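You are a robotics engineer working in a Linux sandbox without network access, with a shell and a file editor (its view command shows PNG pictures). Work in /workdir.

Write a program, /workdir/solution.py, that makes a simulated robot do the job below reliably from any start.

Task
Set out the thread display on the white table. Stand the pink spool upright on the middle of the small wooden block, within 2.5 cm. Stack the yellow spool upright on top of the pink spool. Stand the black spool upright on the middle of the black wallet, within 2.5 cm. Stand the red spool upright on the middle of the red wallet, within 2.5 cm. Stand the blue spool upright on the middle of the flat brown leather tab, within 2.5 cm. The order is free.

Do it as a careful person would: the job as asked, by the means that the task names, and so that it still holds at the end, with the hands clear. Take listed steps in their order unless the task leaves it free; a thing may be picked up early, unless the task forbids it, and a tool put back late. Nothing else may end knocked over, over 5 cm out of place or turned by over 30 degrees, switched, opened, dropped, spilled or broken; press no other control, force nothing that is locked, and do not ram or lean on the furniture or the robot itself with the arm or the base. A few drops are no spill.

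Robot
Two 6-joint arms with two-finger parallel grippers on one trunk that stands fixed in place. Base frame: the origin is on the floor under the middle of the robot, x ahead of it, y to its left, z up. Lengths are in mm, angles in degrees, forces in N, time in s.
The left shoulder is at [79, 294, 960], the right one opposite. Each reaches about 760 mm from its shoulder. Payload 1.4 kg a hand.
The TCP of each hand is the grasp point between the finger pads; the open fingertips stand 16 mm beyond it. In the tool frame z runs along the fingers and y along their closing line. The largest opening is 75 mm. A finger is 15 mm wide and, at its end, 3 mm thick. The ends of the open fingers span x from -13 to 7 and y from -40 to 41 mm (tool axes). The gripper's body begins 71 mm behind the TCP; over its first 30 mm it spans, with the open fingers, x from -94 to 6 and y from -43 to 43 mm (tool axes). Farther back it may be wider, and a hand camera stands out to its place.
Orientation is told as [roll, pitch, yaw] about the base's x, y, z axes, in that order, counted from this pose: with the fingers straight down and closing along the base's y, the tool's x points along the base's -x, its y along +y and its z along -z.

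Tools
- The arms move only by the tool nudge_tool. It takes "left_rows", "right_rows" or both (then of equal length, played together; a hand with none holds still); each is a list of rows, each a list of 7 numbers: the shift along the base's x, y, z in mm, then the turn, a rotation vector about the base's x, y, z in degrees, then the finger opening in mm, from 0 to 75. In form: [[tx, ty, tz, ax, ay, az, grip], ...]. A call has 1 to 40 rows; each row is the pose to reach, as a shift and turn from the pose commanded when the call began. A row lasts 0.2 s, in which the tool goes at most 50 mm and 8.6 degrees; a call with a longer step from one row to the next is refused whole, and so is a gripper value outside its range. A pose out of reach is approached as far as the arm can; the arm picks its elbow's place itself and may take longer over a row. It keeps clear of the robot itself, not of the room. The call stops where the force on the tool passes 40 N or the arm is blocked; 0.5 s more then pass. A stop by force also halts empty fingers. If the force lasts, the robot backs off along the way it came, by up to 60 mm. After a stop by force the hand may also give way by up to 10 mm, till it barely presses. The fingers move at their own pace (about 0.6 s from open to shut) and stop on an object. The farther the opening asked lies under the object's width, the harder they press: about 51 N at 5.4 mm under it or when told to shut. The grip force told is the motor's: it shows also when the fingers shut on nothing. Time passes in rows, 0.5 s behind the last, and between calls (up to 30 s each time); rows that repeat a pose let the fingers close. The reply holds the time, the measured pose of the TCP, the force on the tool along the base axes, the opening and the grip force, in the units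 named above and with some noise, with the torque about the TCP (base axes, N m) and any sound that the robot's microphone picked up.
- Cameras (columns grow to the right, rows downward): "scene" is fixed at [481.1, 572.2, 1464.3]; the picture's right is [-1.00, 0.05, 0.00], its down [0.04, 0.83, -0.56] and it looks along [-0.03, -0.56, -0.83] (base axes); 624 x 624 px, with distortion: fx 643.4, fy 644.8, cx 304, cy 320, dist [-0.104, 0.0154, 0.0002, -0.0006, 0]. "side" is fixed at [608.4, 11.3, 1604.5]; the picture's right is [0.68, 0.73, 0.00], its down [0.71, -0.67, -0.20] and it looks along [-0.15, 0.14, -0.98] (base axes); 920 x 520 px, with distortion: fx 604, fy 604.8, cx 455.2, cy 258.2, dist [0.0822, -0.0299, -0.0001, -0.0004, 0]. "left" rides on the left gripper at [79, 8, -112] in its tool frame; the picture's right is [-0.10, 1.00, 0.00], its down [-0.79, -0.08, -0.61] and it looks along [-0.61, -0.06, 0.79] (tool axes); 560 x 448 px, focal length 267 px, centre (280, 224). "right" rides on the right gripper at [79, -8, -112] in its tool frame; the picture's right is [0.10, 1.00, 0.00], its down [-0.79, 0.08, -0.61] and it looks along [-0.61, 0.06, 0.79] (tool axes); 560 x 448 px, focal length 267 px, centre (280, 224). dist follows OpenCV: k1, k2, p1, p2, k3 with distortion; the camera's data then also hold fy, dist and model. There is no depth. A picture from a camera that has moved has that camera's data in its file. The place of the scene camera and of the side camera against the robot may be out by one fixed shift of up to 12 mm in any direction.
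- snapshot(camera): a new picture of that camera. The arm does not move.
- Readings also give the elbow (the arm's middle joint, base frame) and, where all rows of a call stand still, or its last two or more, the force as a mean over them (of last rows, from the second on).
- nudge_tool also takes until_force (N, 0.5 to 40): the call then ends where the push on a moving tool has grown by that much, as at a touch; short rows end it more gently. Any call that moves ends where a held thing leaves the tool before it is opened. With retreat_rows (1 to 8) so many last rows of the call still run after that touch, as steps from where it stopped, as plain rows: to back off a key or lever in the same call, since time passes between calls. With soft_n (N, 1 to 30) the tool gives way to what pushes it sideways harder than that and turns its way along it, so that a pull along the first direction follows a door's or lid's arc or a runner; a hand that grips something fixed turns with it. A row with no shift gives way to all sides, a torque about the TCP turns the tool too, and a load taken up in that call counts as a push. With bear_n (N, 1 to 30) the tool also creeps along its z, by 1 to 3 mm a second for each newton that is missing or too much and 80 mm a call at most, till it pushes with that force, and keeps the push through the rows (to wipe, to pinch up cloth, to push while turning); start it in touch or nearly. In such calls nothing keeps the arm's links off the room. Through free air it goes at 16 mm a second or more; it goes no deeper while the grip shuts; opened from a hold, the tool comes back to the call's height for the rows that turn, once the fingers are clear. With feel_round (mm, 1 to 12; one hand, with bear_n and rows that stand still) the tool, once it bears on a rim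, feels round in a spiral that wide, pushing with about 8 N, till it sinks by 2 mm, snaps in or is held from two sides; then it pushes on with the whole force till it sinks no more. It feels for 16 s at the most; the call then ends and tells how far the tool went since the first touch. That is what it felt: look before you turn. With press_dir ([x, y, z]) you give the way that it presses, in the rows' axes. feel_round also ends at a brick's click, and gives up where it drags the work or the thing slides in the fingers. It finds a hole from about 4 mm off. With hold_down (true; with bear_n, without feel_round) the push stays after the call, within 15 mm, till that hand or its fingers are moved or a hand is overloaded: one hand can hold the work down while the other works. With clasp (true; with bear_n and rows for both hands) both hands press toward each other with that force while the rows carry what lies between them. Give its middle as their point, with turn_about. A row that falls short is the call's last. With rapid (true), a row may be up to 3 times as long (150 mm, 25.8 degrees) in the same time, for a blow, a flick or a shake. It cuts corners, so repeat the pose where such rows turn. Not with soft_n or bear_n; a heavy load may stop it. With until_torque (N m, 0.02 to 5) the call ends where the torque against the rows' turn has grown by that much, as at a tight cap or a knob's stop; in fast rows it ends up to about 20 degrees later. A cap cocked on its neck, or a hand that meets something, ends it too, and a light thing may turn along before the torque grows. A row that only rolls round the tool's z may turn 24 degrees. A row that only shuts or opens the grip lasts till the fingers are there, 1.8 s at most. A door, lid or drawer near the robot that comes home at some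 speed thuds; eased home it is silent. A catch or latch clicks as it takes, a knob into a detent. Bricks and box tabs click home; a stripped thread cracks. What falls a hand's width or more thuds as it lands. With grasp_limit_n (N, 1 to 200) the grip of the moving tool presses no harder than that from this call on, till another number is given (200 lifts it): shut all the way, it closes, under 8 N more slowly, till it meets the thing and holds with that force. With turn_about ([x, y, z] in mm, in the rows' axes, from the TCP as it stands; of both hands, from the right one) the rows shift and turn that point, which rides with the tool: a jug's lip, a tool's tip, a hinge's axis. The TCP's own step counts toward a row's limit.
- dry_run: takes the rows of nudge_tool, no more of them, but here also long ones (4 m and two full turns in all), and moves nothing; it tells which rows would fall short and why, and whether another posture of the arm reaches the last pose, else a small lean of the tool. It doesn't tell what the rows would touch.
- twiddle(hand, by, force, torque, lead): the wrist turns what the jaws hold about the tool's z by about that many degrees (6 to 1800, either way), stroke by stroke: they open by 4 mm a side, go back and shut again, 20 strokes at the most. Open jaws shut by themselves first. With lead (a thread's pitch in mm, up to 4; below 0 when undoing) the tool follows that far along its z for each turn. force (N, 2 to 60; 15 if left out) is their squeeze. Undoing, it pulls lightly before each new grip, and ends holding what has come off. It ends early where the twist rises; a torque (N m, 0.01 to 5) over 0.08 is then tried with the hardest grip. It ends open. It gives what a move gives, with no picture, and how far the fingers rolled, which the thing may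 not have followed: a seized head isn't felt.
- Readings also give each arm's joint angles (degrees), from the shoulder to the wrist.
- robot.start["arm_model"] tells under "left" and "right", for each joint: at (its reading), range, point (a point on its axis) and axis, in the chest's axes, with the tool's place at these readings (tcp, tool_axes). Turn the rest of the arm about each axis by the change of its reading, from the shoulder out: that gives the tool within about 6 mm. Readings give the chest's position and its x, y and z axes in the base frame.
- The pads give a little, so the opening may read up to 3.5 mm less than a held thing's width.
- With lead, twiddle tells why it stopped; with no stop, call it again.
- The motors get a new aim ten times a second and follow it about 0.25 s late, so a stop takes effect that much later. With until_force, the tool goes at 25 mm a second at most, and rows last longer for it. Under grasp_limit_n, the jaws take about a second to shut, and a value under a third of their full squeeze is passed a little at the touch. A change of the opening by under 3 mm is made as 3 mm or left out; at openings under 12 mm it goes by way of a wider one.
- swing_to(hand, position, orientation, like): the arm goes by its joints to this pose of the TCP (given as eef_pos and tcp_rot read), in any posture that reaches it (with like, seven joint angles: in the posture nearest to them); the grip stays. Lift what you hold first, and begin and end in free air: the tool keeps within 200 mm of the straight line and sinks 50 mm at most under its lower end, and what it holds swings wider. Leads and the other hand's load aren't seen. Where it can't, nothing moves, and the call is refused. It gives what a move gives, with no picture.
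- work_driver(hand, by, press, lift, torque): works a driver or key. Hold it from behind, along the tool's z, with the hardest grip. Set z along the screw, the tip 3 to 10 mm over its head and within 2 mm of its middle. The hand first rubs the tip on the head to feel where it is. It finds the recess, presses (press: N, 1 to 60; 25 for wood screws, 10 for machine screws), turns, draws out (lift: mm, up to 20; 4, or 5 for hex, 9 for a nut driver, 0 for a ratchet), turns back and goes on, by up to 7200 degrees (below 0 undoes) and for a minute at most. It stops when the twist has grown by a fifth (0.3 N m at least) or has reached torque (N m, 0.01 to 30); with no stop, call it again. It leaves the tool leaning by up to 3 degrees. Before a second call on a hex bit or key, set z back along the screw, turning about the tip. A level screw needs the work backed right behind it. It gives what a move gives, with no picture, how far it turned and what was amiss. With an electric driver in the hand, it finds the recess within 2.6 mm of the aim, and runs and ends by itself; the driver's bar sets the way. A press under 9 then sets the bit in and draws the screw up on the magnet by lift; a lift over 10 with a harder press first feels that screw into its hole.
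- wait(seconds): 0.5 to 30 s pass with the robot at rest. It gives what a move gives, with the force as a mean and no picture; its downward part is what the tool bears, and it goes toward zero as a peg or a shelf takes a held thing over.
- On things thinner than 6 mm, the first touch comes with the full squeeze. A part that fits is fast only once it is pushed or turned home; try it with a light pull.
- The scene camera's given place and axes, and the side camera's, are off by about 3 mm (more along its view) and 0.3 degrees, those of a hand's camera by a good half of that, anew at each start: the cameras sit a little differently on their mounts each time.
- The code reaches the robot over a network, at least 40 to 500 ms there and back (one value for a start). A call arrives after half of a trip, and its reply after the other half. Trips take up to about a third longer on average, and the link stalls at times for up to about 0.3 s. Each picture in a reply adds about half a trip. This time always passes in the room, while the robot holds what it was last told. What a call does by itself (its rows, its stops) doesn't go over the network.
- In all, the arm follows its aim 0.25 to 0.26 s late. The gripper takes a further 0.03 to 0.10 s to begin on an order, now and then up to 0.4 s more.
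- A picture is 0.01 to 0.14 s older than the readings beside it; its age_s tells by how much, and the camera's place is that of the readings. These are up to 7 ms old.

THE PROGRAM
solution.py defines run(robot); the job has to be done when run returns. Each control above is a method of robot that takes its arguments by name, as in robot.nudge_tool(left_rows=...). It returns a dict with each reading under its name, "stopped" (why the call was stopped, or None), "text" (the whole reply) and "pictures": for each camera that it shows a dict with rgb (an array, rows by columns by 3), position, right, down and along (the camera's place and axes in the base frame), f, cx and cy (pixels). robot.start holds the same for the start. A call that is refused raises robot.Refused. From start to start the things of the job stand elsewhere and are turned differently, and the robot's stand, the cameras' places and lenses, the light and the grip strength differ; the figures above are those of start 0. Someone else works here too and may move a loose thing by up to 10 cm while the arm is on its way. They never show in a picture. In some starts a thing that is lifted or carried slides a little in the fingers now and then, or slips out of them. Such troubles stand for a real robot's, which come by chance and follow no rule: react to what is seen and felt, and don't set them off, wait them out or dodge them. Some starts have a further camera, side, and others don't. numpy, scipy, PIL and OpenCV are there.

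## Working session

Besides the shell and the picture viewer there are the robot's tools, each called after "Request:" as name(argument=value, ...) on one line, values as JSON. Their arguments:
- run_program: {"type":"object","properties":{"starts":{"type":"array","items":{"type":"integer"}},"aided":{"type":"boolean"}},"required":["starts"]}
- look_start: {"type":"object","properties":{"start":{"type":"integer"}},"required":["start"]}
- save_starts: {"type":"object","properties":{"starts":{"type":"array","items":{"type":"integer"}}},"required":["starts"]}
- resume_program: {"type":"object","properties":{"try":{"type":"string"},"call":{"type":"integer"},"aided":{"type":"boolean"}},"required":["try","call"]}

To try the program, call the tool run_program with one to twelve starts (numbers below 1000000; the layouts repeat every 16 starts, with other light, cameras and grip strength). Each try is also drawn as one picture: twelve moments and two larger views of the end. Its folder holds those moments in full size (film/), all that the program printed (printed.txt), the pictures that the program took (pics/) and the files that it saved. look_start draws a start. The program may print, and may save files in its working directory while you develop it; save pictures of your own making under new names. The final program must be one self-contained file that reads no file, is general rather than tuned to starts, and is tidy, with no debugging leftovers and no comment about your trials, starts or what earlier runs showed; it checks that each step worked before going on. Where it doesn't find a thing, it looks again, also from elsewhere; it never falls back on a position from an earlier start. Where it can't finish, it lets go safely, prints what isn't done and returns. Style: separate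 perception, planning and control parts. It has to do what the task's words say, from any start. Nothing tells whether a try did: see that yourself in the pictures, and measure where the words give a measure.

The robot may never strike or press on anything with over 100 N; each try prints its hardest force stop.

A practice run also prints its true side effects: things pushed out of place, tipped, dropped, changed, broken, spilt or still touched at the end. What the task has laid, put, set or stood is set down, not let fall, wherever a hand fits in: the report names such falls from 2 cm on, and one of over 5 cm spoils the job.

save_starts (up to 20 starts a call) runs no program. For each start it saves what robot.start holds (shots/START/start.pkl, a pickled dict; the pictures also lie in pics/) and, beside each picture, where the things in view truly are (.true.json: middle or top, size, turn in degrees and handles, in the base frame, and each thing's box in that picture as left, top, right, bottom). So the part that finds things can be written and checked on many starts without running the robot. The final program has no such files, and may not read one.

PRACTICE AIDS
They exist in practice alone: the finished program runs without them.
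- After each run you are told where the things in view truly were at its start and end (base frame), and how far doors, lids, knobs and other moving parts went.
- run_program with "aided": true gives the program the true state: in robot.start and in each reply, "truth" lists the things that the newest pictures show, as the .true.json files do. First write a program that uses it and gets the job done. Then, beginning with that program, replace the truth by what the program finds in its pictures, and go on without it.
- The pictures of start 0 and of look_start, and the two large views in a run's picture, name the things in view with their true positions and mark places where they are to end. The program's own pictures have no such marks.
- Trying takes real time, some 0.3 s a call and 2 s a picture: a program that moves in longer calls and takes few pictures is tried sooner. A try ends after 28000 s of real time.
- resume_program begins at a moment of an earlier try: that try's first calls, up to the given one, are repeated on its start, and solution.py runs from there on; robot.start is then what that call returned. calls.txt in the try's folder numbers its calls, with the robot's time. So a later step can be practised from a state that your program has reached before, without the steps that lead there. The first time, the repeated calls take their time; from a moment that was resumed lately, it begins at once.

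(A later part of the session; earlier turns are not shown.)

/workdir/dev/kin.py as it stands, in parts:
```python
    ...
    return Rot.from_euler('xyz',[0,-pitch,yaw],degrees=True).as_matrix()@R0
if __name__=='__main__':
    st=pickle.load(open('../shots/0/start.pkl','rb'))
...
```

View /tmp/a.png

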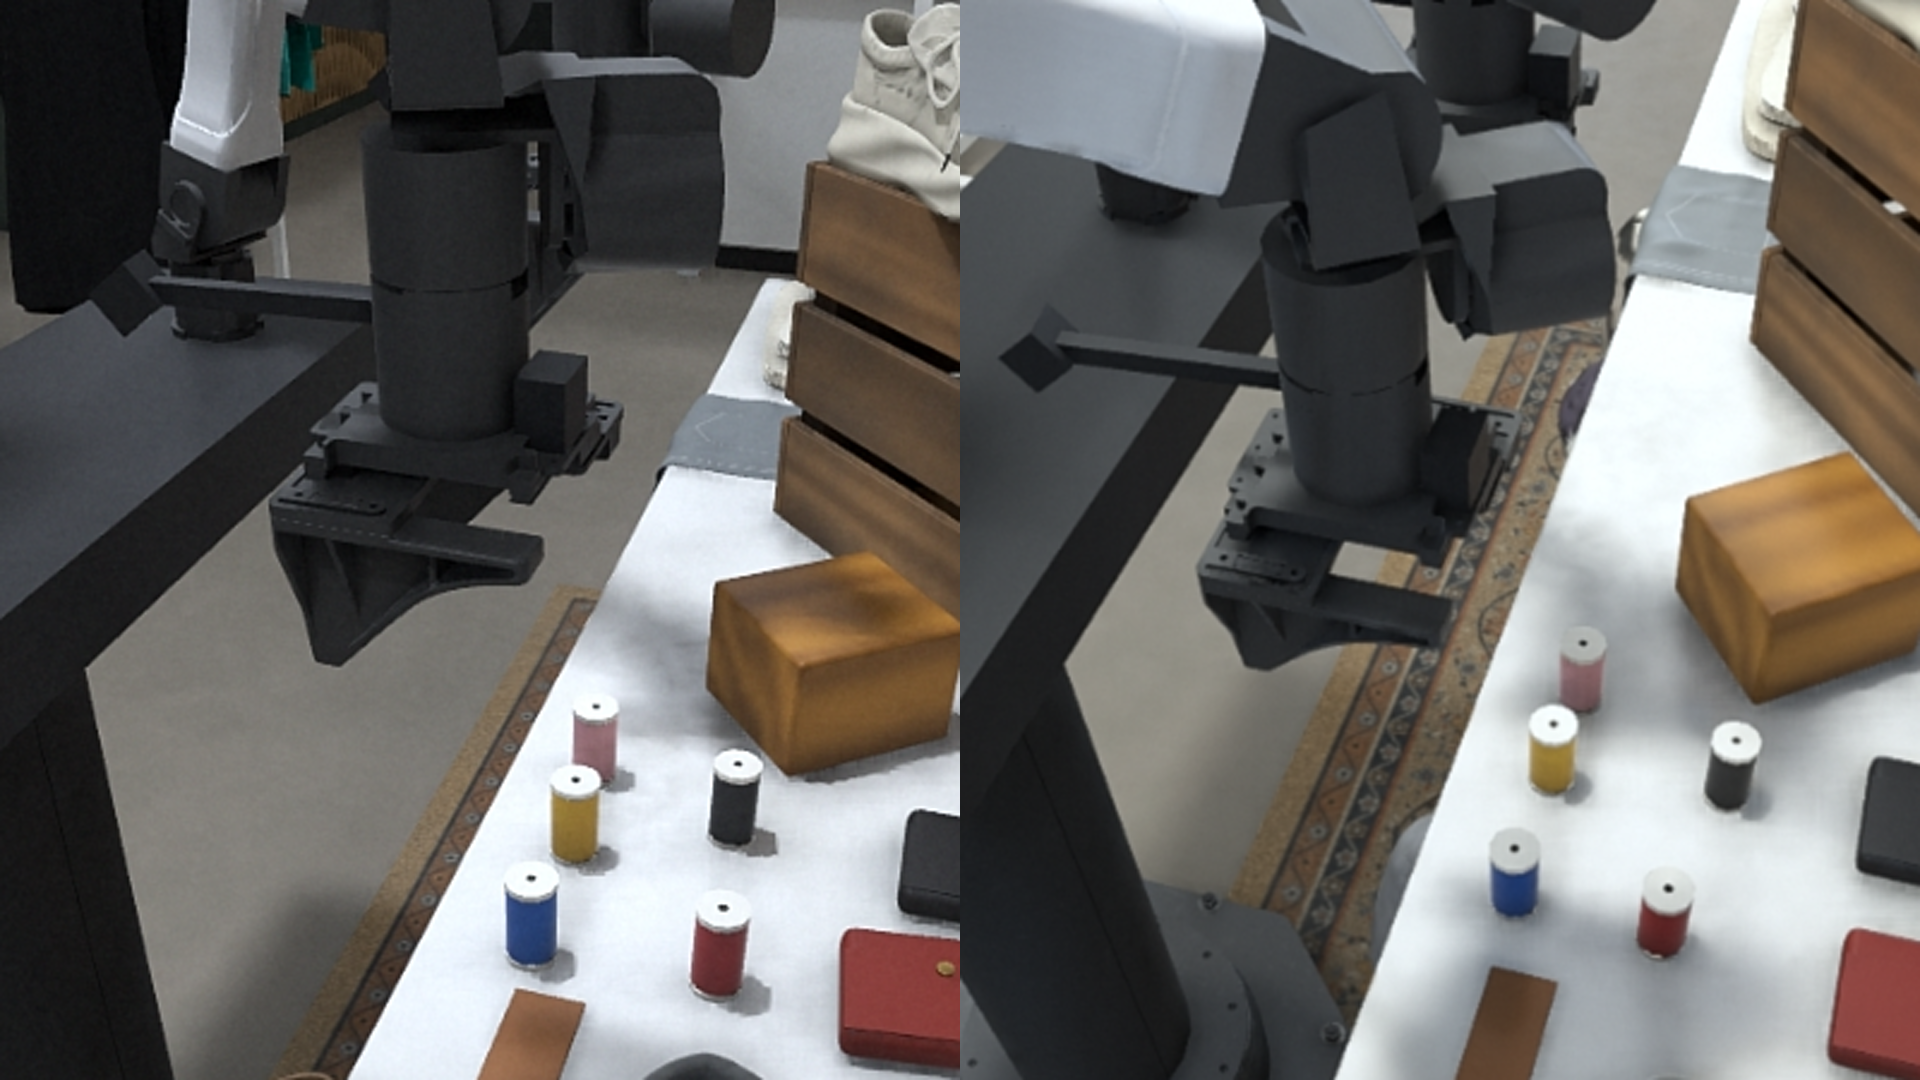

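```bash
cd /workdir; cat > solution.py <<'E'
import numpy as np, pickle, time
from scipy.spatial.transform import Rotation as Rot
R0=np.diag([-1.,1,-1])
def toolR(pitch,yaw):
    return Rot.from_euler('xyz',[0,-pitch,yaw],degrees=True).as_matrix()@R0
def run(robot):
    log=[robot.start]
    st={'r':robot.start}
    print(dir(robot))
    def pose(side):
        r=st['r']; return np.array(r[side+'_eef_pos']),Rot.from_euler('xyz',r[side+'_tcp_rot'],degrees=True).as_matrix()@R0
    cmd={s:(pose(s)[0],R0) for s in ('left','right')}
    def go(side,p,R,grip=75,step=35):
        p=np.array(p,float)
        p0,Rr=cmd[side]
        d=p-p0; w=Rot.from_matrix(R@Rr.T).as_rotvec(degrees=True)
        n=int(max(1,np.ceil(np.linalg.norm(d)/step),np.ceil(np.linalg.norm(w)/6)))
        rows=[[*map(float,d*k/n),*map(float,w*k/n),grip] for k in range(1,n+1)]
        r=robot.nudge_tool(**{side+'_rows':rows})
        cmd[side]=(p,R); st['r']=r; r['cmd']=(side,p,R); log.append(r)
        pp,RR=pose(side)
        print(side,'t',r['clock'],'cmd',p,'err',(pp-p).round(1),Rot.from_matrix(RR@R.T).as_rotvec(degrees=True).round(1),'F',r[side+'_ft_force'],r['stopped'],list(r['pictures']))
        return r
    r=go('right',(380,-150,900),toolR(10,25)); print(r['text']); print(r.keys())
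    r=robot.wait(seconds=1); print(r['text'])
    r=robot.snapshot(camera='scene'); print(r['text']); print(r.keys()); log.append(r)
    go('right',(430,-110,820),toolR(25,25))
    go('right',(450,-100,770),toolR(35,25))
    for dz in (-2,-4,-6,-8,-10,-8,-6,-4,-2,0):
        go('right',(450,-100,770+dz),toolR(35,25))
    for dy in (2,4,6,8,6,4,2,0):
        go('right',(450,-100+dy,770),toolR(35,25))
    go('right',(520,-60,800),toolR(55,28))
    go('right',(640,-50,800),toolR(58,25))
    go('right',(705,-28,790),toolR(58,23))
    r=go('right',(735,-20,780),toolR(58,23)); print(r['text'])
    go('right',(640,-50,800),toolR(58,25))
    go('right',(380,-250,900),toolR(20,10))
    go('left',(400,200,880),toolR(20,-20))
    go('left',(430,190,800),toolR(35,-20))
    go('left',(540,200,860),toolR(45,-10))
    go('left',(600,160,820),toolR(55,-15))
    pickle.dump(log,open('log.pkl','wb'))
E
```

```text
(no output)
```

Request:
run_program(starts=[0], aided=true)

```text
start 0: the program ran to its end; ended at 35 s after 33 calls; force stops 0; side effects: none; picture: runs/002_start0/film.png
truly, at the start (base frame, mm): thread spool middle [470.0, 180.0, 678.0], turned 46.0 degrees; wooden riser block middle [600.0, 270.0, 695.0], turned -142.0 degrees; thread spool middle [463.0, 67.0, 678.0], turned -171.0 degrees; thread spool middle [574.0, 120.0, 678.0], turned -83.0 degrees; leather wallet middle [726.0, 112.0, 662.0], turned -85.0 degrees; thread spool middle [557.0, -13.0, 678.0], turned -39.0 degrees; leather wallet middle [720.0, -20.0, 662.0], turned 180.0 degrees; thread spool middle [470.0, -20.0, 678.0], turned 180.0 degrees; leather cuff tab middle [490.0, -100.0, 651.0], turned 180.0 degrees; loafer middle [505.0, -310.0, 692.0], turned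 -48.0 degrees; trainer middle [642.0, 515.0, 1023.0], turned -52.0 degrees
truly, at the end (base frame, mm): thread spool middle [470.0, 180.0, 678.0], turned 46.0 degrees; wooden riser block middle [600.0, 270.0, 695.0], turned -142.0 degrees; thread spool middle [463.0, 67.0, 678.0], turned -171.0 degrees; thread spool middle [574.0, 120.0, 678.0], turned -83.0 degrees; leather wallet middle [726.0, 112.0, 662.0], turned -85.0 degrees; thread spool middle [557.0, -13.0, 678.0], turned -39.0 degrees; leather wallet middle [720.0, -20.0, 662.0], turned 180.0 degrees; thread spool middle [470.0, -20.0, 678.0], turned 180.0 degrees; leather cuff tab middle [490.0, -100.0, 651.0], turned 180.0 degrees; loafer middle [505.0, -310.0, 692.0], turned -48.0 degrees; trainer middle [642.0, 515.0, 1023.0], turned -52.0 degrees; slipper middle [665.0, -210.0, 690.0], turned -40.0 degrees
 [-2.5 -2.4 -5.8] [0.1 1.1 0.8] F [0.8, -0.9, -2.3] None []
right t 16.9 cmd [450. -94. 770.] err [-2.3 -1.9 -5. ] [0.2 1.  0.8] F [-0.1, -1.2, -1.4] None []
right t 17.7 cmd [450. -92. 770.] err [-2.8 -2.6 -4.7] [0.2 1.  0.8] F [-3.0, -3.9, -0.3] None []
right t 18.5 cmd [450. -94. 770.] err [-2.2 -0.6 -4.3] [0.2 0.9 0.8] F [0.9, -0.6, -2.8] None []
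right t 19.4 cmd [450. -96. 770.] err [-1.3 -0.3 -4.2] [0.2 0.9 0.7] F [1.1, 1.2, -2.4] None []
right t 20.2 cmd [450. -98. 770.] err [-1.1  1.2 -4.2] [0.2 0.9 0.6] F [2.3, 2.3, -1.8] None []
right t 21.0 cmd [ 450. -100.  770.] err [-2.1  1.4 -4.7] [0.1 1.1 0.5] F [3.8, 2.6, -1.9] None []
right t 22.7 cmd [520. -60. 800.] err [-2.2  0.7  2.7] [0.2 0.3 0.4] F [-0.5, 0.3, 0.5] None []
right t 24.1 cmd [640. -50. 800.] err [-0.1  1.9  6.6] [ 0.2 -0.5  0.5] F [-9.3, -3.3, 2.8] None []
right t 25.1 cmd [705. -28. 790.] err [0.4 3.5 9.4] [ 0.2 -0.8  1. ] F [-14.5, -5.9, 2.6] None []
right t 25.9 cmd [735. -20. 780.] err [-16.1   0.4   5.8] [-0.  -0.   1.1] F [-7.2, -2.7, 3.2] None []
clock: 25.9
left_eef_pos: [338.5, 201.4, 965.1]
left_tcp_rot: [0.5, 0.6, -0.1]
left_ft_force: [-0.4, 0.1, -0.9]
left_moment: [0.02, -0.03, -0.01]
left_grip_width: 75.1
left_finger_force: 0.0
left_joint angles: [17.2, 15.0, 0.0, 91.0, 74.7, 90.3, 17.1]
left_elbow: [143.9, 274.0, 1214.9]
right_eef_pos: [718.9, -19.6, 785.8]
right_tcp_rot: [-0.1, -58.0, 24.2]
right_ft_force: [-7.2, -2.7, 3.2]
right_moment: [0.03, -0.14, 0.02]
right_grip_width: 75.1
right_finger_force: 0.0
right_joint angles: [22.9, 88.9, 0.0, 18.2, 14.9, 89.0, -0.7]
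right_elbow: [322.0, -190.2, 964.9]
right hand out of reach, approached as far as the arm can: row 1 (row 1: the arm is stretched; short by 16.0 mm and 0.0 degrees)
right joints allow a turn about the tool's z of: [120.0, -120.0]
chest position: [-0.1, -0.1, 960.0]
chest axes: [[1.0, 0.0, 0.0], [0.0, 1.0, 0.0], [0.0, 0.0, 1.0]]
right t 27.2 cmd [640. -50. 800.] err [-14.8  -5.3  -0.5] [-0.2  0.5 -0.1] F [6.2, 1.1, -3.9] None []
right t 29.9 cmd [ 380. -250.  900.] err [-11.6  -2.6   4.6] [ 0.4 -0.1  0.4] F [6.5, 2.0, 0.9] None []
left t 31.5 cmd [400. 200. 880.] err [ 0.7 -1.4  1.5] [0.9 0.4 0.2] F [0.4, -1.4, 2.2] None []
left t 32.7 cmd [430. 190. 800.] err [ 2.2 -0.6  4. ] [ 0.5 -0.1  0.2] F [0.3, -1.3, 1.9] None []
left t 34.1 cmd [540. 200. 860.] err [-0.7 -2.9  3.5] [ 0.5  0.2 -0.3] F [-6.5, 0.4, -0.5] None []
left t 35.4 cmd [600. 160. 820.] err [-2.1  3.7  2.4] [0.3 0.8 1. ] F [-5.0, 2.4, 2.9] None []
```

```bash
cd /workdir; ls -R runs/002_start0 | head -40; head -120 runs/002_start0/printed.txt; cat runs/002_start0/calls.txt | head
```

```text
runs/002_start0:
calls.txt
film
film.png
log.pkl
pics
printed.txt
solution.py

runs/002_start0/film:
00_0s.png
01_3s.png
02_3s.png
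03_9s.png
04_14s.png
05_14s.png
06_19s.png
07_19s.png
08_25s.png
09_32s.png
10_32s.png
11_35s.png

runs/002_start0/pics:
000_left.json
000_left.png
000_right.json
000_right.png
000_scene.json
000_scene.png
000_side.json
000_side.png
003_scene.json
003_scene.png
['Refused', '__class__', '__delattr__', '__dict__', '__dir__', '__doc__', '__eq__', '__firstlineno__', '__format__', '__ge__', '__getattr__', '__getattribute__', '__getstate__', '__gt__', '__hash__', '__init__', '__init_subclass__', '__le__', '__lt__', '__module__', '__ne__', '__new__', '__reduce__', '__reduce_ex__', '__repr__', '__setattr__', '__sizeof__', '__static_attributes__', '__str__', '__subclasshook__', '__weakref__', '_answer', '_n', 'start']
right t 1.6 cmd [ 380. -150.  900.] err [-0.1  1.4  0.1] [-0.1  0.5 -0.1] F [2.9, 1.9, 1.1] None []
clock: 1.6
left_eef_pos: [338.4, 201.4, 965.1]
left_tcp_rot: [0.5, 0.6, -0.1]
left_ft_force: [-0.3, -0.4, 0.5]
left_moment: [-0.01, 0.0, -0.03]
left_grip_width: 75.1
left_finger_force: 0.1
left_joint angles: [17.2, 15.0, 0.0, 91.1, 74.7, 90.3, 17.1]
left_elbow: [143.9, 274.0, 1214.9]
right_eef_pos: [379.9, -148.6, 900.1]
right_tcp_rot: [0.1, -9.5, 24.9]
right_ft_force: [2.9, 1.9, 1.1]
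right_moment: [-0.07, 0.0, -0.05]
right_grip_width: 75.1
right_finger_force: 0.0
right_joint angles: [25.2, 20.7, 0.0, 97.5, 52.3, 89.9, 0.4]
right_elbow: [161.9, -252.2, 1206.9]
right joints allow a turn about the tool's z of: [120.0, -120.0]
chest position: [-0.1, -0.1, 960.0]
chest axes: [[1.0, 0.0, 0.0], [0.0, 1.0, 0.0], [0.0, 0.0, 1.0]]
dict_keys(['stopped', 'text', 'clock', 'left_eef_pos', 'left_tcp_rot', 'left_ft_force', 'left_moment', 'left_grip_width', 'left_finger_force', 'left_joint angles', 'left_elbow', 'right_eef_pos', 'right_tcp_rot', 'right_ft_force', 'right_moment', 'right_grip_width', 'right_finger_force', 'right_joint angles', 'right_elbow', "right joints allow a turn about the tool's z of", 'chest position', 'chest axes', 'truth', 'pictures', 'cmd'])
clock: 3.3
left_eef_pos: [338.4, 201.4, 965.1]
left_tcp_rot: [0.5, 0.6, -0.1]
left_ft_force: [-0.9, -0.3, -0.2]
left_mean force: [-0.29, -0.07, -0.08]
left_moment: [0.0, 0.0, 0.0]
left_grip_width: 75.1
left_finger_force: 0.2
left_joint angles: [17.2, 15.0, 0.0, 91.1, 74.7, 90.3, 17.1]
left_elbow: [143.9, 274.0, 1214.9]
right_eef_pos: [380.1, -148.9, 900.1]
right_tcp_rot: [0.1, -9.6, 24.9]
right_ft_force: [2.6, 1.4, 0.5]
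right_mean force: [2.38, 2.08, 1.13]
right_moment: [-0.07, 0.04, -0.05]
right_grip_width: 75.1
right_finger_force: 0.0
right_joint angles: [25.2, 20.7, 0.0, 97.5, 52.3, 89.9, 0.3]
right_elbow: [161.9, -252.2, 1206.9]
chest position: [-0.1, -0.1, 960.0]
chest axes: [[1.0, 0.0, 0.0], [0.0, 1.0, 0.0], [0.0, 0.0, 1.0]]
taken
dict_keys(['stopped', 'text', 'taken', 'truth', 'pictures'])
right t 4.7 cmd [ 430. -110.  820.] err [ 1.9 -0.6  6.2] [ 0.6 -0.2  0.4] F [-1.9, -2.3, 1.0] None []
right t 5.7 cmd [ 450. -100.  770.] err [3.1 0.5 5. ] [ 0.8 -0.1  0.5] F [-1.3, -1.0, 2.7] None []
right t 6.6 cmd [ 450. -100.  768.] err [2.9 0.7 5.2] [0.8 0.1 0.5] F [-1.7, -0.2, 2.6] None []
right t 7.4 cmd [ 450. -100.  766.] err [2.9 0.7 5.1] [0.8 0.1 0.6] F [0.3, -0.8, 2.5] None []
right t 8.3 cmd [ 450. -100.  764.] err [2.4 0.5 4.8] [0.7 0.2 0.6] F [1.1, 0.5, 1.9] None []
right t 9.1 cmd [ 450. -100.  762.] err [2.8 1.1 5.8] [0.8 0.  0.6] F [0.3, -1.0, 2.3] None []
right t 9.9 cmd [ 450. -100.  760.] err [2.3 0.4 4.6] [0.7 0.3 0.6] F [-1.4, -0.2, 2.6] None []
right t 11.0 cmd [ 450. -100.  762.] err [2.1 0.6 2.5] [0.6 0.3 0.6] F [-1.7, -2.7, 1.3] None []
right t 11.8 cmd [ 450. -100.  764.] err [2.2 0.4 0.7] [0.7 0.3 0.6] F [1.8, 0.0, 0.0] None []
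right t 12.6 cmd [ 450. -100.  766.] err [ 1.4  0.3 -1.6] [0.5 0.5 0.6] F [-0.1, -0.1, -0.4] None []
right t 13.5 cmd [ 450. -100.  768.] err [ 0.6 -0.2 -3.7] [0.4 0.6 0.6] F [1.9, 0.4, -1.9] None []
right t 14.3 cmd [ 450. -100.  770.] err [-0.1 -0.2 -5. ] [0.3 0.8 0.6] F [3.2, 0.4, -3.2] None []
right t 15.2 cmd [450. -98. 770.] err [-1.2 -0.9 -5.4] [0.2 0.9 0.7] F [1.9, -0.7, -2.9] None []
right t 16.0 cmd [450. -96. 770.] err [-2.5 -2.4 -5.8] [0.1 1.1 0.8] F [0.8, -0.9, -2.3] None []
right t 16.9 cmd [450. -94. 770.] err [-2.3 -1.9 -5. ] [0.2 1.  0.8] F [-0.1, -1.2, -1.4] None []
right t 17.7 cmd [450. -92. 770.] err [-2.8 -2.6 -4.7] [0.2 1.  0.8] F [-3.0, -3.9, -0.3] None []
right t 18.5 cmd [450. -94. 770.] err [-2.2 -0.6 -4.3] [0.2 0.9 0.8] F [0.9, -0.6, -2.8] None []
right t 19.4 cmd [450. -96. 770.] err [-1.3 -0.3 -4.2] [0.2 0.9 0.7] F [1.1, 1.2, -2.4] None []
right t 20.2 cmd [450. -98. 770.] err [-1.1  1.2 -4.2] [0.2 0.9 0.6] F [2.3, 2.3, -1.8] None []
right t 21.0 cmd [ 450. -100.  770.] err [-2.1  1.4 -4.7] [0.1 1.1 0.5] F [3.8, 2.6, -1.9] None []
right t 22.7 cmd [520. -60. 800.] err [-2.2  0.7  2.7] [0.2 0.3 0.4] F [-0.5, 0.3, 0.5] None []
right t 24.1 cmd [640. -50. 800.] err [-0.1  1.9  6.6] [ 0.2 -0.5  0.5] F [-9.3, -3.3, 2.8] None []
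right t 25.1 cmd [705. -28. 790.] err [0.4 3.5 9.4] [ 0.2 -0.8  1. ] F [-14.5, -5.9, 2.6] None []
right t 25.9 cmd [735. -20. 780.] err [-16.1   0.4   5.8] [-0.  -0.   1.1] F [-7.2, -2.7, 3.2] None []
clock: 25.9
left_eef_pos: [338.5, 201.4, 965.1]
left_tcp_rot: [0.5, 0.6, -0.1]
left_ft_force: [-0.4, 0.1, -0.9]
left_moment: [0.02, -0.03, -0.01]
left_grip_width: 75.1
left_finger_force: 0.0
left_joint angles: [17.2, 15.0, 0.0, 91.0, 74.7, 90.3, 17.1]
left_elbow: [143.9, 274.0, 1214.9]
right_eef_pos: [718.9, -19.6, 785.8]
right_tcp_rot: [-0.1, -58.0, 24.2]
right_ft_force: [-7.2, -2.7, 3.2]
right_moment: [0.03, -0.14, 0.02]
right_grip_width: 75.1
right_finger_force: 0.0
right_joint angles: [22.9, 88.9, 0.0, 18.2, 14.9, 89.0, -0.7]
right_elbow: [322.0, -190.2, 964.9]
right hand out of reach, approached as far as the arm can: row 1 (row 1: the arm is stretched; short by 16.0 mm and 0.0 degrees)
right joints allow a turn about the tool's z of: [120.0, -120.0]
chest position: [-0.1, -0.1, 960.0]
chest axes: [[1.0, 0.0, 0.0], [0.0, 1.0, 0.0], [0.0, 0.0, 1.0]]
right t 27.2 cmd [640. -50. 800.] err [-14.8  -5.3  -0.5] [-0.2  0.5 -0.1] F [6.2, 1.1, -3.9] None []
right t 29.9 cmd [ 380. -250.  900.] err [-11.6  -2.6   4.6] [ 0.4 -0.1  0.4] F [6.5, 2.0, 0.9] None []
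left t 31.5 cmd [400. 200. 880.] err [ 0.7 -1.4  1.5] [0.9 0.4 0.2] F [0.4, -1.4, 2.2] None []
left t 32.7 cmd [430. 190. 800.] err [ 2.2 -0.6  4. ] [ 0.5 -0.1  0.2] F [0.3, -1.3, 1.9] None []
left t 34.1 cmd [540. 200. 860.] err [-0.7 -2.9  3.5] [ 0.5  0.2 -0.3] F [-6.5, 0.4, -0.5] None []
left t 35.4 cmd [600. 160. 820.] err [-2.1  3.7  2.4] [0.3 0.8 1. ] F [-5.0, 2.4, 2.9] None []
1 1.6 s nudge_tool
2 3.3 s wait
3 3.4 s snapshot
4 4.7 s nudge_tool
5 5.7 s nudge_tool
6 6.6 s nudge_tool
7 7.4 s nudge_tool
8 8.3 s nudge_tool
9 9.1 s nudge_tool
10 9.9 s nudge_tool
```

View /workdir/runs/002_start0/film.png

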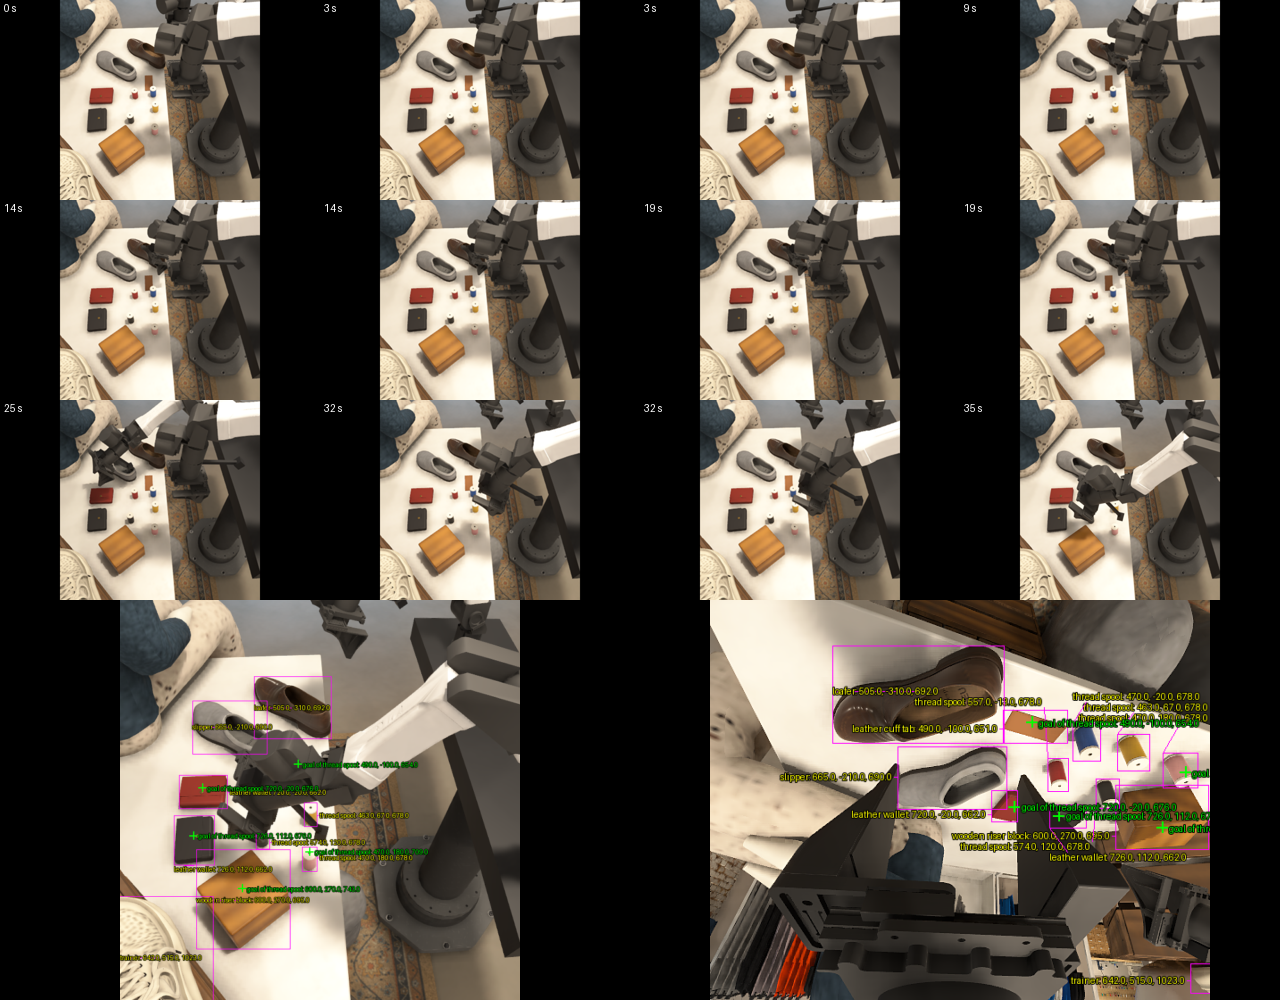

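```bash
cd /workdir; cat > solution.py <<'E'
import numpy as np, pickle, time
from scipy.spatial.transform import Rotation as Rot
R0=np.diag([-1.,1,-1])
def toolR(pitch,yaw):
    return Rot.from_euler('xyz',[0,-pitch,yaw],degrees=True).as_matrix()@R0
def run(robot):
    log=[]
    st={'r':robot.start}
    T=robot.start['truth']
    def pose(side):
        r=st['r']; return np.array(r[side+'_eef_pos']),Rot.from_euler('xyz',r[side+'_tcp_rot'],degrees=True).as_matrix()@R0
    cmd={s:(pose(s)[0],R0) for s in ('left','right')}
    def go(side,p,R,grip=75,step=35,cams=None):
        p=np.array(p,float)
        p0,Rr=cmd[side]
        d=p-p0; w=Rot.from_matrix(R@Rr.T).as_rotvec(degrees=True)
        n=int(max(1,np.ceil(np.linalg.norm(d)/step),np.ceil(np.linalg.norm(w)/6)))
        rows=[[*map(float,d*k/n),*map(float,w*k/n),grip] for k in range(1,n+1)]
        rows+=[rows[-1]]
        r=robot.nudge_tool(**{side+'_rows':rows})
        cmd[side]=(p,R); st['r']=r; r['cmd']=(side,p,R)
        for c in ([side] if cams is None else cams):
            s=robot.snapshot(camera=c); r['pictures'].update(s['pictures']); r['truth']=s['truth']
        log.append(r)
        pp,RR=pose(side)
        print(side,'t',r['clock'],'cmd',p,'err',(pp-p).round(1),Rot.from_matrix(RR@R.T).as_rotvec(degrees=True).round(1),'F',r[side+'_ft_force'],r['stopped'],r[side+'_grip_width'])
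        return r
    things=T if isinstance(T,list) else T['things']
    blk=np.array([t['centre'] for t in things if 'block' in t['name']][0])
    o=blk-[600,270,695]
    sp=np.array([t['centre'] for t in things if 'spool' in t['name']])
    def near(p):
        p=np.array(p)+o[:2]; return sp[np.argmin(np.linalg.norm(sp[:,:2]-p,axis=1))]
    blue,yel,pink,red,black=[near(p) for p in [(470,-20),(470,70),(470,170),(570,-15),(580,110)]]
    def az(side,p): return np.degrees(np.arctan2(p[1]-(300 if side=='left' else -300),p[0]-60))
    def app(side,p,pitch,back,dz=0,**k):
        R=toolR(pitch,az(side,p)); return go(side,np.array(p)+[0,0,14+dz]-back*R[:,2],R,**k)
    go('left',(330,300,930),toolR(10,0),cams=[])
    go('right',(400,-150,900),toolR(0,25))
    app('right',blue,30,120)
    app('right',blue,30,50)
    app('right',blue,30,0,cams=['right','scene'])
    app('right',blue,30,100,cams=[])
    app('right',red,55,60,70)
    app('right',red,55,0,70)
    app('right',o+[700,-25,700],58,0,70)
    app('right',red,55,0,100,cams=[])
    go('right',(330,-300,930),toolR(10,0),cams=['scene','side'])
    go('left',(400,200,900),toolR(0,-20))
    app('left',pink,40,120)
    app('left',pink,40,50)
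    app('left',pink,40,0,cams=['left','scene'])
    app('left',pink,40,100,cams=[])
    app('left',blk+[0,0,70],40,60,40)
    app('left',black,55,0,100)
    app('left',o+[700,112,700],58,0,70,grip=30)
    pickle.dump([robot.start]+log,open('log.pkl','wb'))
E
```

```text
(no output)
```

Request:
run_program(starts=[0,5,9], aided=true)

```text
start 0: the program ran to its end; ended at 36 s after 37 calls; force stops 0; side effects: none; picture: runs/003_start0/film.png
truly, at the start (base frame, mm): thread spool middle [470.0, 180.0, 678.0], turned 46.0 degrees; wooden riser block middle [600.0, 270.0, 695.0], turned -142.0 degrees; thread spool middle [463.0, 67.0, 678.0], turned -171.0 degrees; thread spool middle [574.0, 120.0, 678.0], turned -83.0 degrees; leather wallet middle [726.0, 112.0, 662.0], turned -85.0 degrees; thread spool middle [557.0, -13.0, 678.0], turned -39.0 degrees; leather wallet middle [720.0, -20.0, 662.0], turned 180.0 degrees; thread spool middle [470.0, -20.0, 678.0], turned 180.0 degrees; leather cuff tab middle [490.0, -100.0, 651.0], turned 180.0 degrees; loafer middle [505.0, -310.0, 692.0], turned -48.0 degrees; trainer middle [642.0, 515.0, 1023.0], turned -52.0 degrees
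truly, at the end (base frame, mm): thread spool middle [470.0, 180.0, 678.0], turned 46.0 degrees; wooden riser block middle [600.0, 270.0, 695.0], turned -142.0 degrees; thread spool middle [463.0, 67.0, 678.0], turned -171.0 degrees; thread spool middle [574.0, 120.0, 678.0], turned -83.0 degrees; leather wallet middle [726.0, 112.0, 662.0], turned -85.0 degrees; thread spool middle [557.0, -13.0, 678.0], turned -39.0 degrees; leather wallet middle [720.0, -20.0, 662.0], turned 180.0 degrees; thread spool middle [470.0, -20.0, 678.0], turned 180.0 degrees; leather cuff tab middle [490.0, -100.0, 651.0], turned 180.0 degrees; loafer middle [505.0, -310.0, 692.0], turned -48.0 degrees; slipper middle [665.0, -210.0, 690.0], turned -40.0 degrees; trainer middle [642.0, 515.0, 1023.0], turned -52.0 degrees
left t 1.6 cmd [330. 300. 930.] err [ 0.4  0.  -0.3] [0.7 0.9 0.5] F [3.0, -0.9, 1.0] None 75.1
right t 3.5 cmd [ 400. -150.  900.] err [-2.6 -0.1  2.9] [0.4 0.2 0.1] F [-6.3, -2.0, -0.6] None 75.1
right t 5.7 cmd [420.45194109 -53.83769877 795.92304845] err [3.  1.8 5.2] [ 0.8 -0.2  0.4] F [2.0, 1.0, 1.0] None 75.1
right t 7.3 cmd [449.35497545 -34.09904115 735.30127019] err [-1.5 -0.4  3.2] [0.4 0.3 0.4] F [-2.6, -2.2, 1.1] None 75.1
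right t 8.7 cmd [470. -20. 692.] err [-0.1  0.3  4.8] [0.4 0.3 0.3] F [-4.2, -2.2, 2.9] None 75.1
right t 10.5 cmd [428.70995091 -48.19808231 778.60254038] err [ 2.4  1.4 -3.8] [0.5 0.2 0.4] F [3.2, 2.4, -2.2] None 75.1
right t 12.3 cmd [514.43772196 -37.5782169  796.41458618] err [1.  3.1 6. ] [ 0.3 -0.3  0.7] F [0.5, 0.8, 2.1] None 75.1
right t 13.7 cmd [557. -13. 762.] err [1.2 2.6 6. ] [ 0.5 -0.5  0.6] F [-5.3, -1.5, 2.7] None 75.1
right t 15.7 cmd [700. -25. 784.] err [-0.1  3.1  8.2] [ 0.4 -0.7  0.9] F [-10.0, -5.5, 1.5] None 75.1
right t 17.8 cmd [557. -13. 792.] err [-0.8 -1.5 -8.2] [-0.4  1.   0.3] F [4.9, 2.4, -2.8] None 75.1
right t 21.0 cmd [ 330. -300.  930.] err [-1.4  2.5 -4.1] [0.6 0.8 0.1] F [0.5, 1.3, -2.2] None 75.1
left t 23.0 cmd [400. 200. 900.] err [-0.9  1.9  1.4] [ 0.7  0.2 -0. ] F [-4.8, 2.5, -0.9] None 75.1
left t 25.4 cmd [395.97112235 201.66698858 783.92533317] err [ 2.6 -1.4  3.6] [ 0.6  0.  -0.1] F [-0.5, -0.3, 2.6] None 75.1
left t 26.8 cmd [439.15463431 189.02791191 730.30222216] err [-3.5  0.1  1.4] [0.9 0.8 0. ] F [-2.5, -0.6, 2.6] None 75.1
left t 28.2 cmd [470. 180. 692.] err [-3.7 -0.6  1.6] [0.9 0.8 0. ] F [-2.4, -0.4, 1.9] None 75.1
left t 30.0 cmd [408.30926862 198.05582382 768.60444431] err [ 3.7 -1.3 -1.2] [ 0.6 -0.1 -0.1] F [2.3, -0.7, -2.0] None 75.1
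left t 32.0 cmd [561.49212337 272.13932648 864.96266659] err [-0.6 -1.   3.2] [ 0.4 -0.  -0.2] F [-4.5, -0.3, -0.3] None 75.1
left t 34.0 cmd [574. 120. 792.] err [0.3 1.8 4.7] [0.3 0.5 0.5] F [-2.7, 0.5, 1.8] None 75.1
left t 35.8 cmd [700. 112. 784.] err [-0.5 -2.5  6.3] [ 0.3 -0.1  0.2] F [-7.5, 2.2, 1.5] None 29.6

start 5: the program ran to its end; ended at 38 s after 37 calls; force stops 0; side effects: none; picture: runs/003_start5/film.png
truly, at the start (base frame, mm): thread spool middle [412.0, 101.0, 678.0], turned -126.0 degrees; wooden riser block middle [550.0, 220.0, 695.0], turned -142.0 degrees; thread spool middle [420.0, 22.0, 678.0], turned -96.0 degrees; thread spool middle [510.0, 65.0, 678.0], turned -37.0 degrees; leather wallet middle [670.0, 60.0, 662.0], turned 180.0 degrees; thread spool middle [524.0, -64.0, 678.0], turned -70.0 degrees; leather wallet middle [645.0, -54.0, 662.0], turned -174.0 degrees; thread spool middle [420.0, -70.0, 678.0], turned 180.0 degrees; leather cuff tab middle [440.0, -150.0, 651.0], turned 180.0 degrees; loafer middle [455.0, -360.0, 692.0], turned -48.0 degrees; trainer middle [592.0, 465.0, 1023.0], turned -52.0 degrees; slipper middle [615.0, -260.0, 690.0], turned -40.0 degrees
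truly, at the end (base frame, mm): thread spool middle [412.0, 101.0, 678.0], turned -126.0 degrees; wooden riser block middle [550.0, 220.0, 695.0], turned -142.0 degrees; thread spool middle [420.0, 22.0, 678.0], turned -96.0 degrees; thread spool middle [510.0, 65.0, 678.0], turned -37.0 degrees; leather wallet middle [670.0, 60.0, 662.0], turned 180.0 degrees; thread spool middle [524.0, -64.0, 678.0], turned -70.0 degrees; leather wallet middle [645.0, -54.0, 662.0], turned -174.0 degrees; thread spool middle [420.0, -70.0, 678.0], turned 180.0 degrees; leather cuff tab middle [440.0, -150.0, 651.0], turned 180.0 degrees; loafer middle [455.0, -360.0, 692.0], turned -48.0 degrees; slipper middle [615.0, -260.0, 690.0], turned -40.0 degrees
left t 1.5 cmd [330. 300. 930.] err [ 1.2  0.2 -1.6] [0.6 0.2 0.2] F [4.0, 0.4, 0.1] None 75.1
right t 3.4 cmd [ 400. -150.  900.] err [-1.6  0.6  2.2] [ 0.5 -0.1  0. ] F [-4.6, -1.2, -0.1] None 75.1
right t 5.8 cmd [ 369.43822441 -102.30335663  795.92304845] err [ 2.9  1.4 -0.2] [0.2 0.3 0.3] F [2.0, 1.2, 0.6] None 75.1
right t 7.5 cmd [398.9325935  -83.45973193 735.30127019] err [-1.7 -1.1  1.6] [0.2 0.4 0.3] F [-2.3, -2.2, 1.6] None 75.1
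right t 9.0 cmd [420. -70. 692.] err [-0.4 -0.2  2.5] [0.2 0.3 0.3] F [-2.6, -1.4, 2.1] None 75.1
right t 11.1 cmd [377.86518701 -96.91946386 778.60254038] err [ 5.2  2.3 -1.9] [ 0.5 -0.1  0.2] F [4.1, 2.9, -3.6] None 75.1
right t 13.0 cmd [480.1917893  -86.28176234 796.41458618] err [-2.1  0.9  0.4] [-0.3  0.3  0.6] F [-2.9, 0.8, 2.3] None 75.1
right t 14.5 cmd [524. -64. 762.] err [2.  1.4 6.4] [ 0.3 -0.8  0.4] F [-4.3, -1.5, 3.4] None 75.1
right t 16.4 cmd [650. -75. 784.] err [-0.5  1.9  7.4] [ 0.3 -0.7  0.9] F [-6.5, -1.3, 1.7] None 75.1
right t 18.4 cmd [524. -64. 792.] err [-2.7 -2.7 -7.3] [-0.3  1.   0.4] F [3.7, 1.4, -2.6] None 75.1
right t 21.3 cmd [ 330. -300.  930.] err [-0.6  2.5 -4.3] [0.7 0.7 0. ] F [0.3, 1.2, -3.3] None 75.1
left t 23.5 cmd [400. 200. 900.] err [-1.6 -0.8  1.6] [ 0.  -0.8  0.3] F [-5.3, 1.6, -0.5] None 75.1
left t 26.1 cmd [344.85311236 138.9608825  783.92533317] err [ 2.3 -1.1  2.7] [-0.3 -1.  -0.1] F [0.3, 0.6, 3.1] None 75.1
left t 27.8 cmd [384.02213015 116.81703438 730.30222216] err [-2.6  1.8  0.9] [ 0.1 -0.4 -0.1] F [-1.7, 2.0, 2.7] None 75.1
left t 29.4 cmd [412. 101. 692.] err [-1.3  1.6  2. ] [-0.  -0.5  0.1] F [-1.5, 1.2, 3.4] None 75.1
left t 31.5 cmd [356.0442603  132.63406875 768.60444431] err [ 2.6 -1.1 -1.6] [-0.2 -0.9 -0.1] F [1.3, -0.1, -2.6] None 75.1
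left t 33.6 cmd [511.93670636 226.21441529 864.96266659] err [-1.3 -1.8  3.3] [ 0.1 -1.2 -0.5] F [-3.4, -0.2, 0.9] None 75.1
left t 36.0 cmd [510.  65. 792.] err [-2.7  3.   1.1] [0.2 0.4 0.3] F [-5.2, 2.1, 2.7] None 75.1
left t 38.2 cmd [650.  62. 784.] err [-0.1 -0.7  6.2] [-0.2 -1.1 -0.1] F [-5.3, 1.2, 1.8] None 29.9

start 9: the program ran to its end; ended at 43 s after 37 calls; force stops 0; side effects: none; picture: runs/003_start9/film.png
truly, at the start (base frame, mm): thread spool middle [437.0, 44.0, 678.0], turned -87.0 degrees; wooden riser block middle [550.0, 170.0, 695.0], turned -142.0 degrees; thread spool middle [427.0, -44.0, 678.0], turned -89.0 degrees; thread spool middle [551.0, -18.0, 678.0], turned -64.0 degrees; leather wallet middle [670.0, 10.0, 662.0], turned 180.0 degrees; thread spool middle [538.0, -107.0, 678.0], turned -99.0 degrees; leather wallet middle [670.0, -120.0, 662.0], turned 180.0 degrees; thread spool middle [435.0, -126.0, 678.0], turned 76.0 degrees; leather cuff tab middle [440.0, -200.0, 651.0], turned 180.0 degrees; trainer middle [592.0, 415.0, 1023.0], turned -52.0 degrees; loafer middle [455.0, -410.0, 692.0], turned -48.0 degrees
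truly, at the end (base frame, mm): thread spool middle [437.0, 44.0, 678.0], turned -87.0 degrees; wooden riser block middle [550.0, 170.0, 695.0], turned -142.0 degrees; thread spool middle [427.0, -44.0, 678.0], turned -89.0 degrees; thread spool middle [551.0, -18.0, 678.0], turned -64.0 degrees; leather wallet middle [670.0, 10.0, 662.0], turned 180.0 degrees; thread spool middle [538.0, -107.0, 678.0], turned -99.0 degrees; leather wallet middle [670.0, -120.0, 662.0], turned 180.0 degrees; thread spool middle [435.0, -126.0, 678.0], turned 76.0 degrees; leather cuff tab middle [440.0, -200.0, 651.0], turned 180.0 degrees; loafer middle [455.0, -410.0, 692.0], turned -48.0 degrees; slipper middle [615.0, -310.0, 690.0], turned -40.0 degrees
left t 1.9 cmd [330. 300. 930.] err [-1.   0.1 -0.4] [ 0.4 -0.1  0.3] F [2.8, -0.8, 1.0] None 75.0
right t 3.9 cmd [ 400. -150.  900.] err [-3.3  0.6  3.2] [ 0.   0.4 -0.4] F [-3.7, -1.2, -0.2] None 75.0
right t 6.5 cmd [ 380.57352393 -151.2538849   795.92304845] err [-1.4 -0.6 -3.3] [-0.3  1.   0.1] F [0.8, -1.2, -1.6] None 75.0
right t 8.5 cmd [ 412.32230164 -136.52245204  735.30127019] err [-2.7 -1.   0.4] [-0.1  0.7 -0.1] F [-3.8, -1.7, 1.2] None 75.0
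right t 10.3 cmd [ 435. -126.  692.] err [-1.5  0.7  1.4] [-0.1  0.6 -0.2] F [-2.8, 0.0, 3.2] None 75.0
right t 12.8 cmd [ 389.64460327 -147.04490408  778.60254038] err [ 2.5  1.8 -2.3] [ 0.2 -0.1  0. ] F [2.9, 1.1, -1.1] None 75.0
right t 14.7 cmd [ 492.42560405 -125.40137744  796.41458618] err [-2.6  0.5  0.4] [0.2 0.5 0.2] F [-1.9, -1.2, 1.6] None 75.0
right t 16.6 cmd [ 538. -107.  762.] err [-2.5  0.6  2.4] [0.3 0.2 0. ] F [-3.3, -1.1, 3.3] None 75.0
right t 18.8 cmd [ 650. -125.  784.] err [-0.1  1.5  5.2] [ 0.4 -0.4 -0.1] F [-6.0, -1.4, 2.7] None 75.0
right t 21.0 cmd [ 538. -107.  792.] err [-2.7 -0.8 -6.6] [-0.3  1.   0.1] F [4.5, 0.6, -3.3] None 75.0
right t 24.0 cmd [ 330. -300.  930.] err [-1.9  0.  -4.5] [ 0.1  0.5 -0.3] F [-2.0, 0.9, -2.0] None 75.0
left t 26.7 cmd [400. 200. 900.] err [-0.3  1.2  3.2] [-0.2 -1.3  0.2] F [-5.5, 2.5, -0.5] None 75.0
left t 29.7 cmd [373.18710616  87.33183242 783.92533317] err [ 0.8 -1.   4.1] [-0.2 -0.7 -0. ] F [0.7, 0.3, 2.6] None 75.0
left t 31.4 cmd [410.41129423  62.05493018 730.30222216] err [-0.7  1.   0.5] [-0.1 -0.6 -0. ] F [-2.9, 2.0, 2.9] None 75.0
left t 33.3 cmd [437.  44. 692.] err [-0.5  1.7  0.6] [-0.1 -0.6 -0. ] F [-2.9, 3.2, 4.5] None 75.0
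left t 35.7 cmd [383.82258847  80.10986035 768.60444431] err [ 1.4 -1.1 -2.8] [-0.2 -0.7 -0. ] F [3.5, -1.2, -2.7] None 75.0
left t 37.9 cmd [512.7223724  179.88998283 864.96266659] err [-0.5 -2.2  2.9] [ 0.  -1.4 -0.7] F [-3.3, 1.1, 0.7] None 75.0
left t 40.7 cmd [551. -18. 792.] err [-1.1  1.7  2. ] [-0.1 -0.3  0.5] F [-4.0, 3.1, 1.2] None 75.0
left t 42.7 cmd [650.  12. 784.] err [ 1.4 -0.7  8.4] [-0.3 -1.3 -0.2] F [-5.9, 2.7, 1.6] None 30.3
```

```bash
cd /workdir; cat > dev/mont.py <<'E'
import sys,cv2,numpy as np
def mont(ims,out,w=500,cols=4,labels=None):
    L=[]
    h=max(int(round(i.shape[0]*w/i.shape[1])) for i in ims)
    for k,im in enumerate(ims):
        im=cv2.resize(im,(w,int(round(im.shape[0]*w/im.shape[1]))),interpolation=cv2.INTER_AREA if im.shape[1]>w else cv2.INTER_CUBIC)
        im=cv2.copyMakeBorder(im,0,h-im.shape[0],0,0,cv2.BORDER_CONSTANT)
        if labels: cv2.putText(im,str(labels[k]),(5,20),0,0.6,(0,255,0),2)
        L.append(im)
    while len(L)%cols: L.append(L[0]*0)
    cv2.imwrite(out,np.vstack([np.hstack(L[k:k+cols]) for k in range(0,len(L),cols)]))
if __name__=='__main__':
    w=int(sys.argv[1]);cols=int(sys.argv[2]);fs=sys.argv[3:]
    mont([cv2.imread(f) for f in fs],'/tmp/m.png',w,cols,[f.split('/')[-1][:-4] for f in fs])
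E
python3 dev/mont.py 500 4 $(ls runs/003_start0/pics/*.png | grep -E 'left|right' | tail -n +3)
```

```text
(no output)
```

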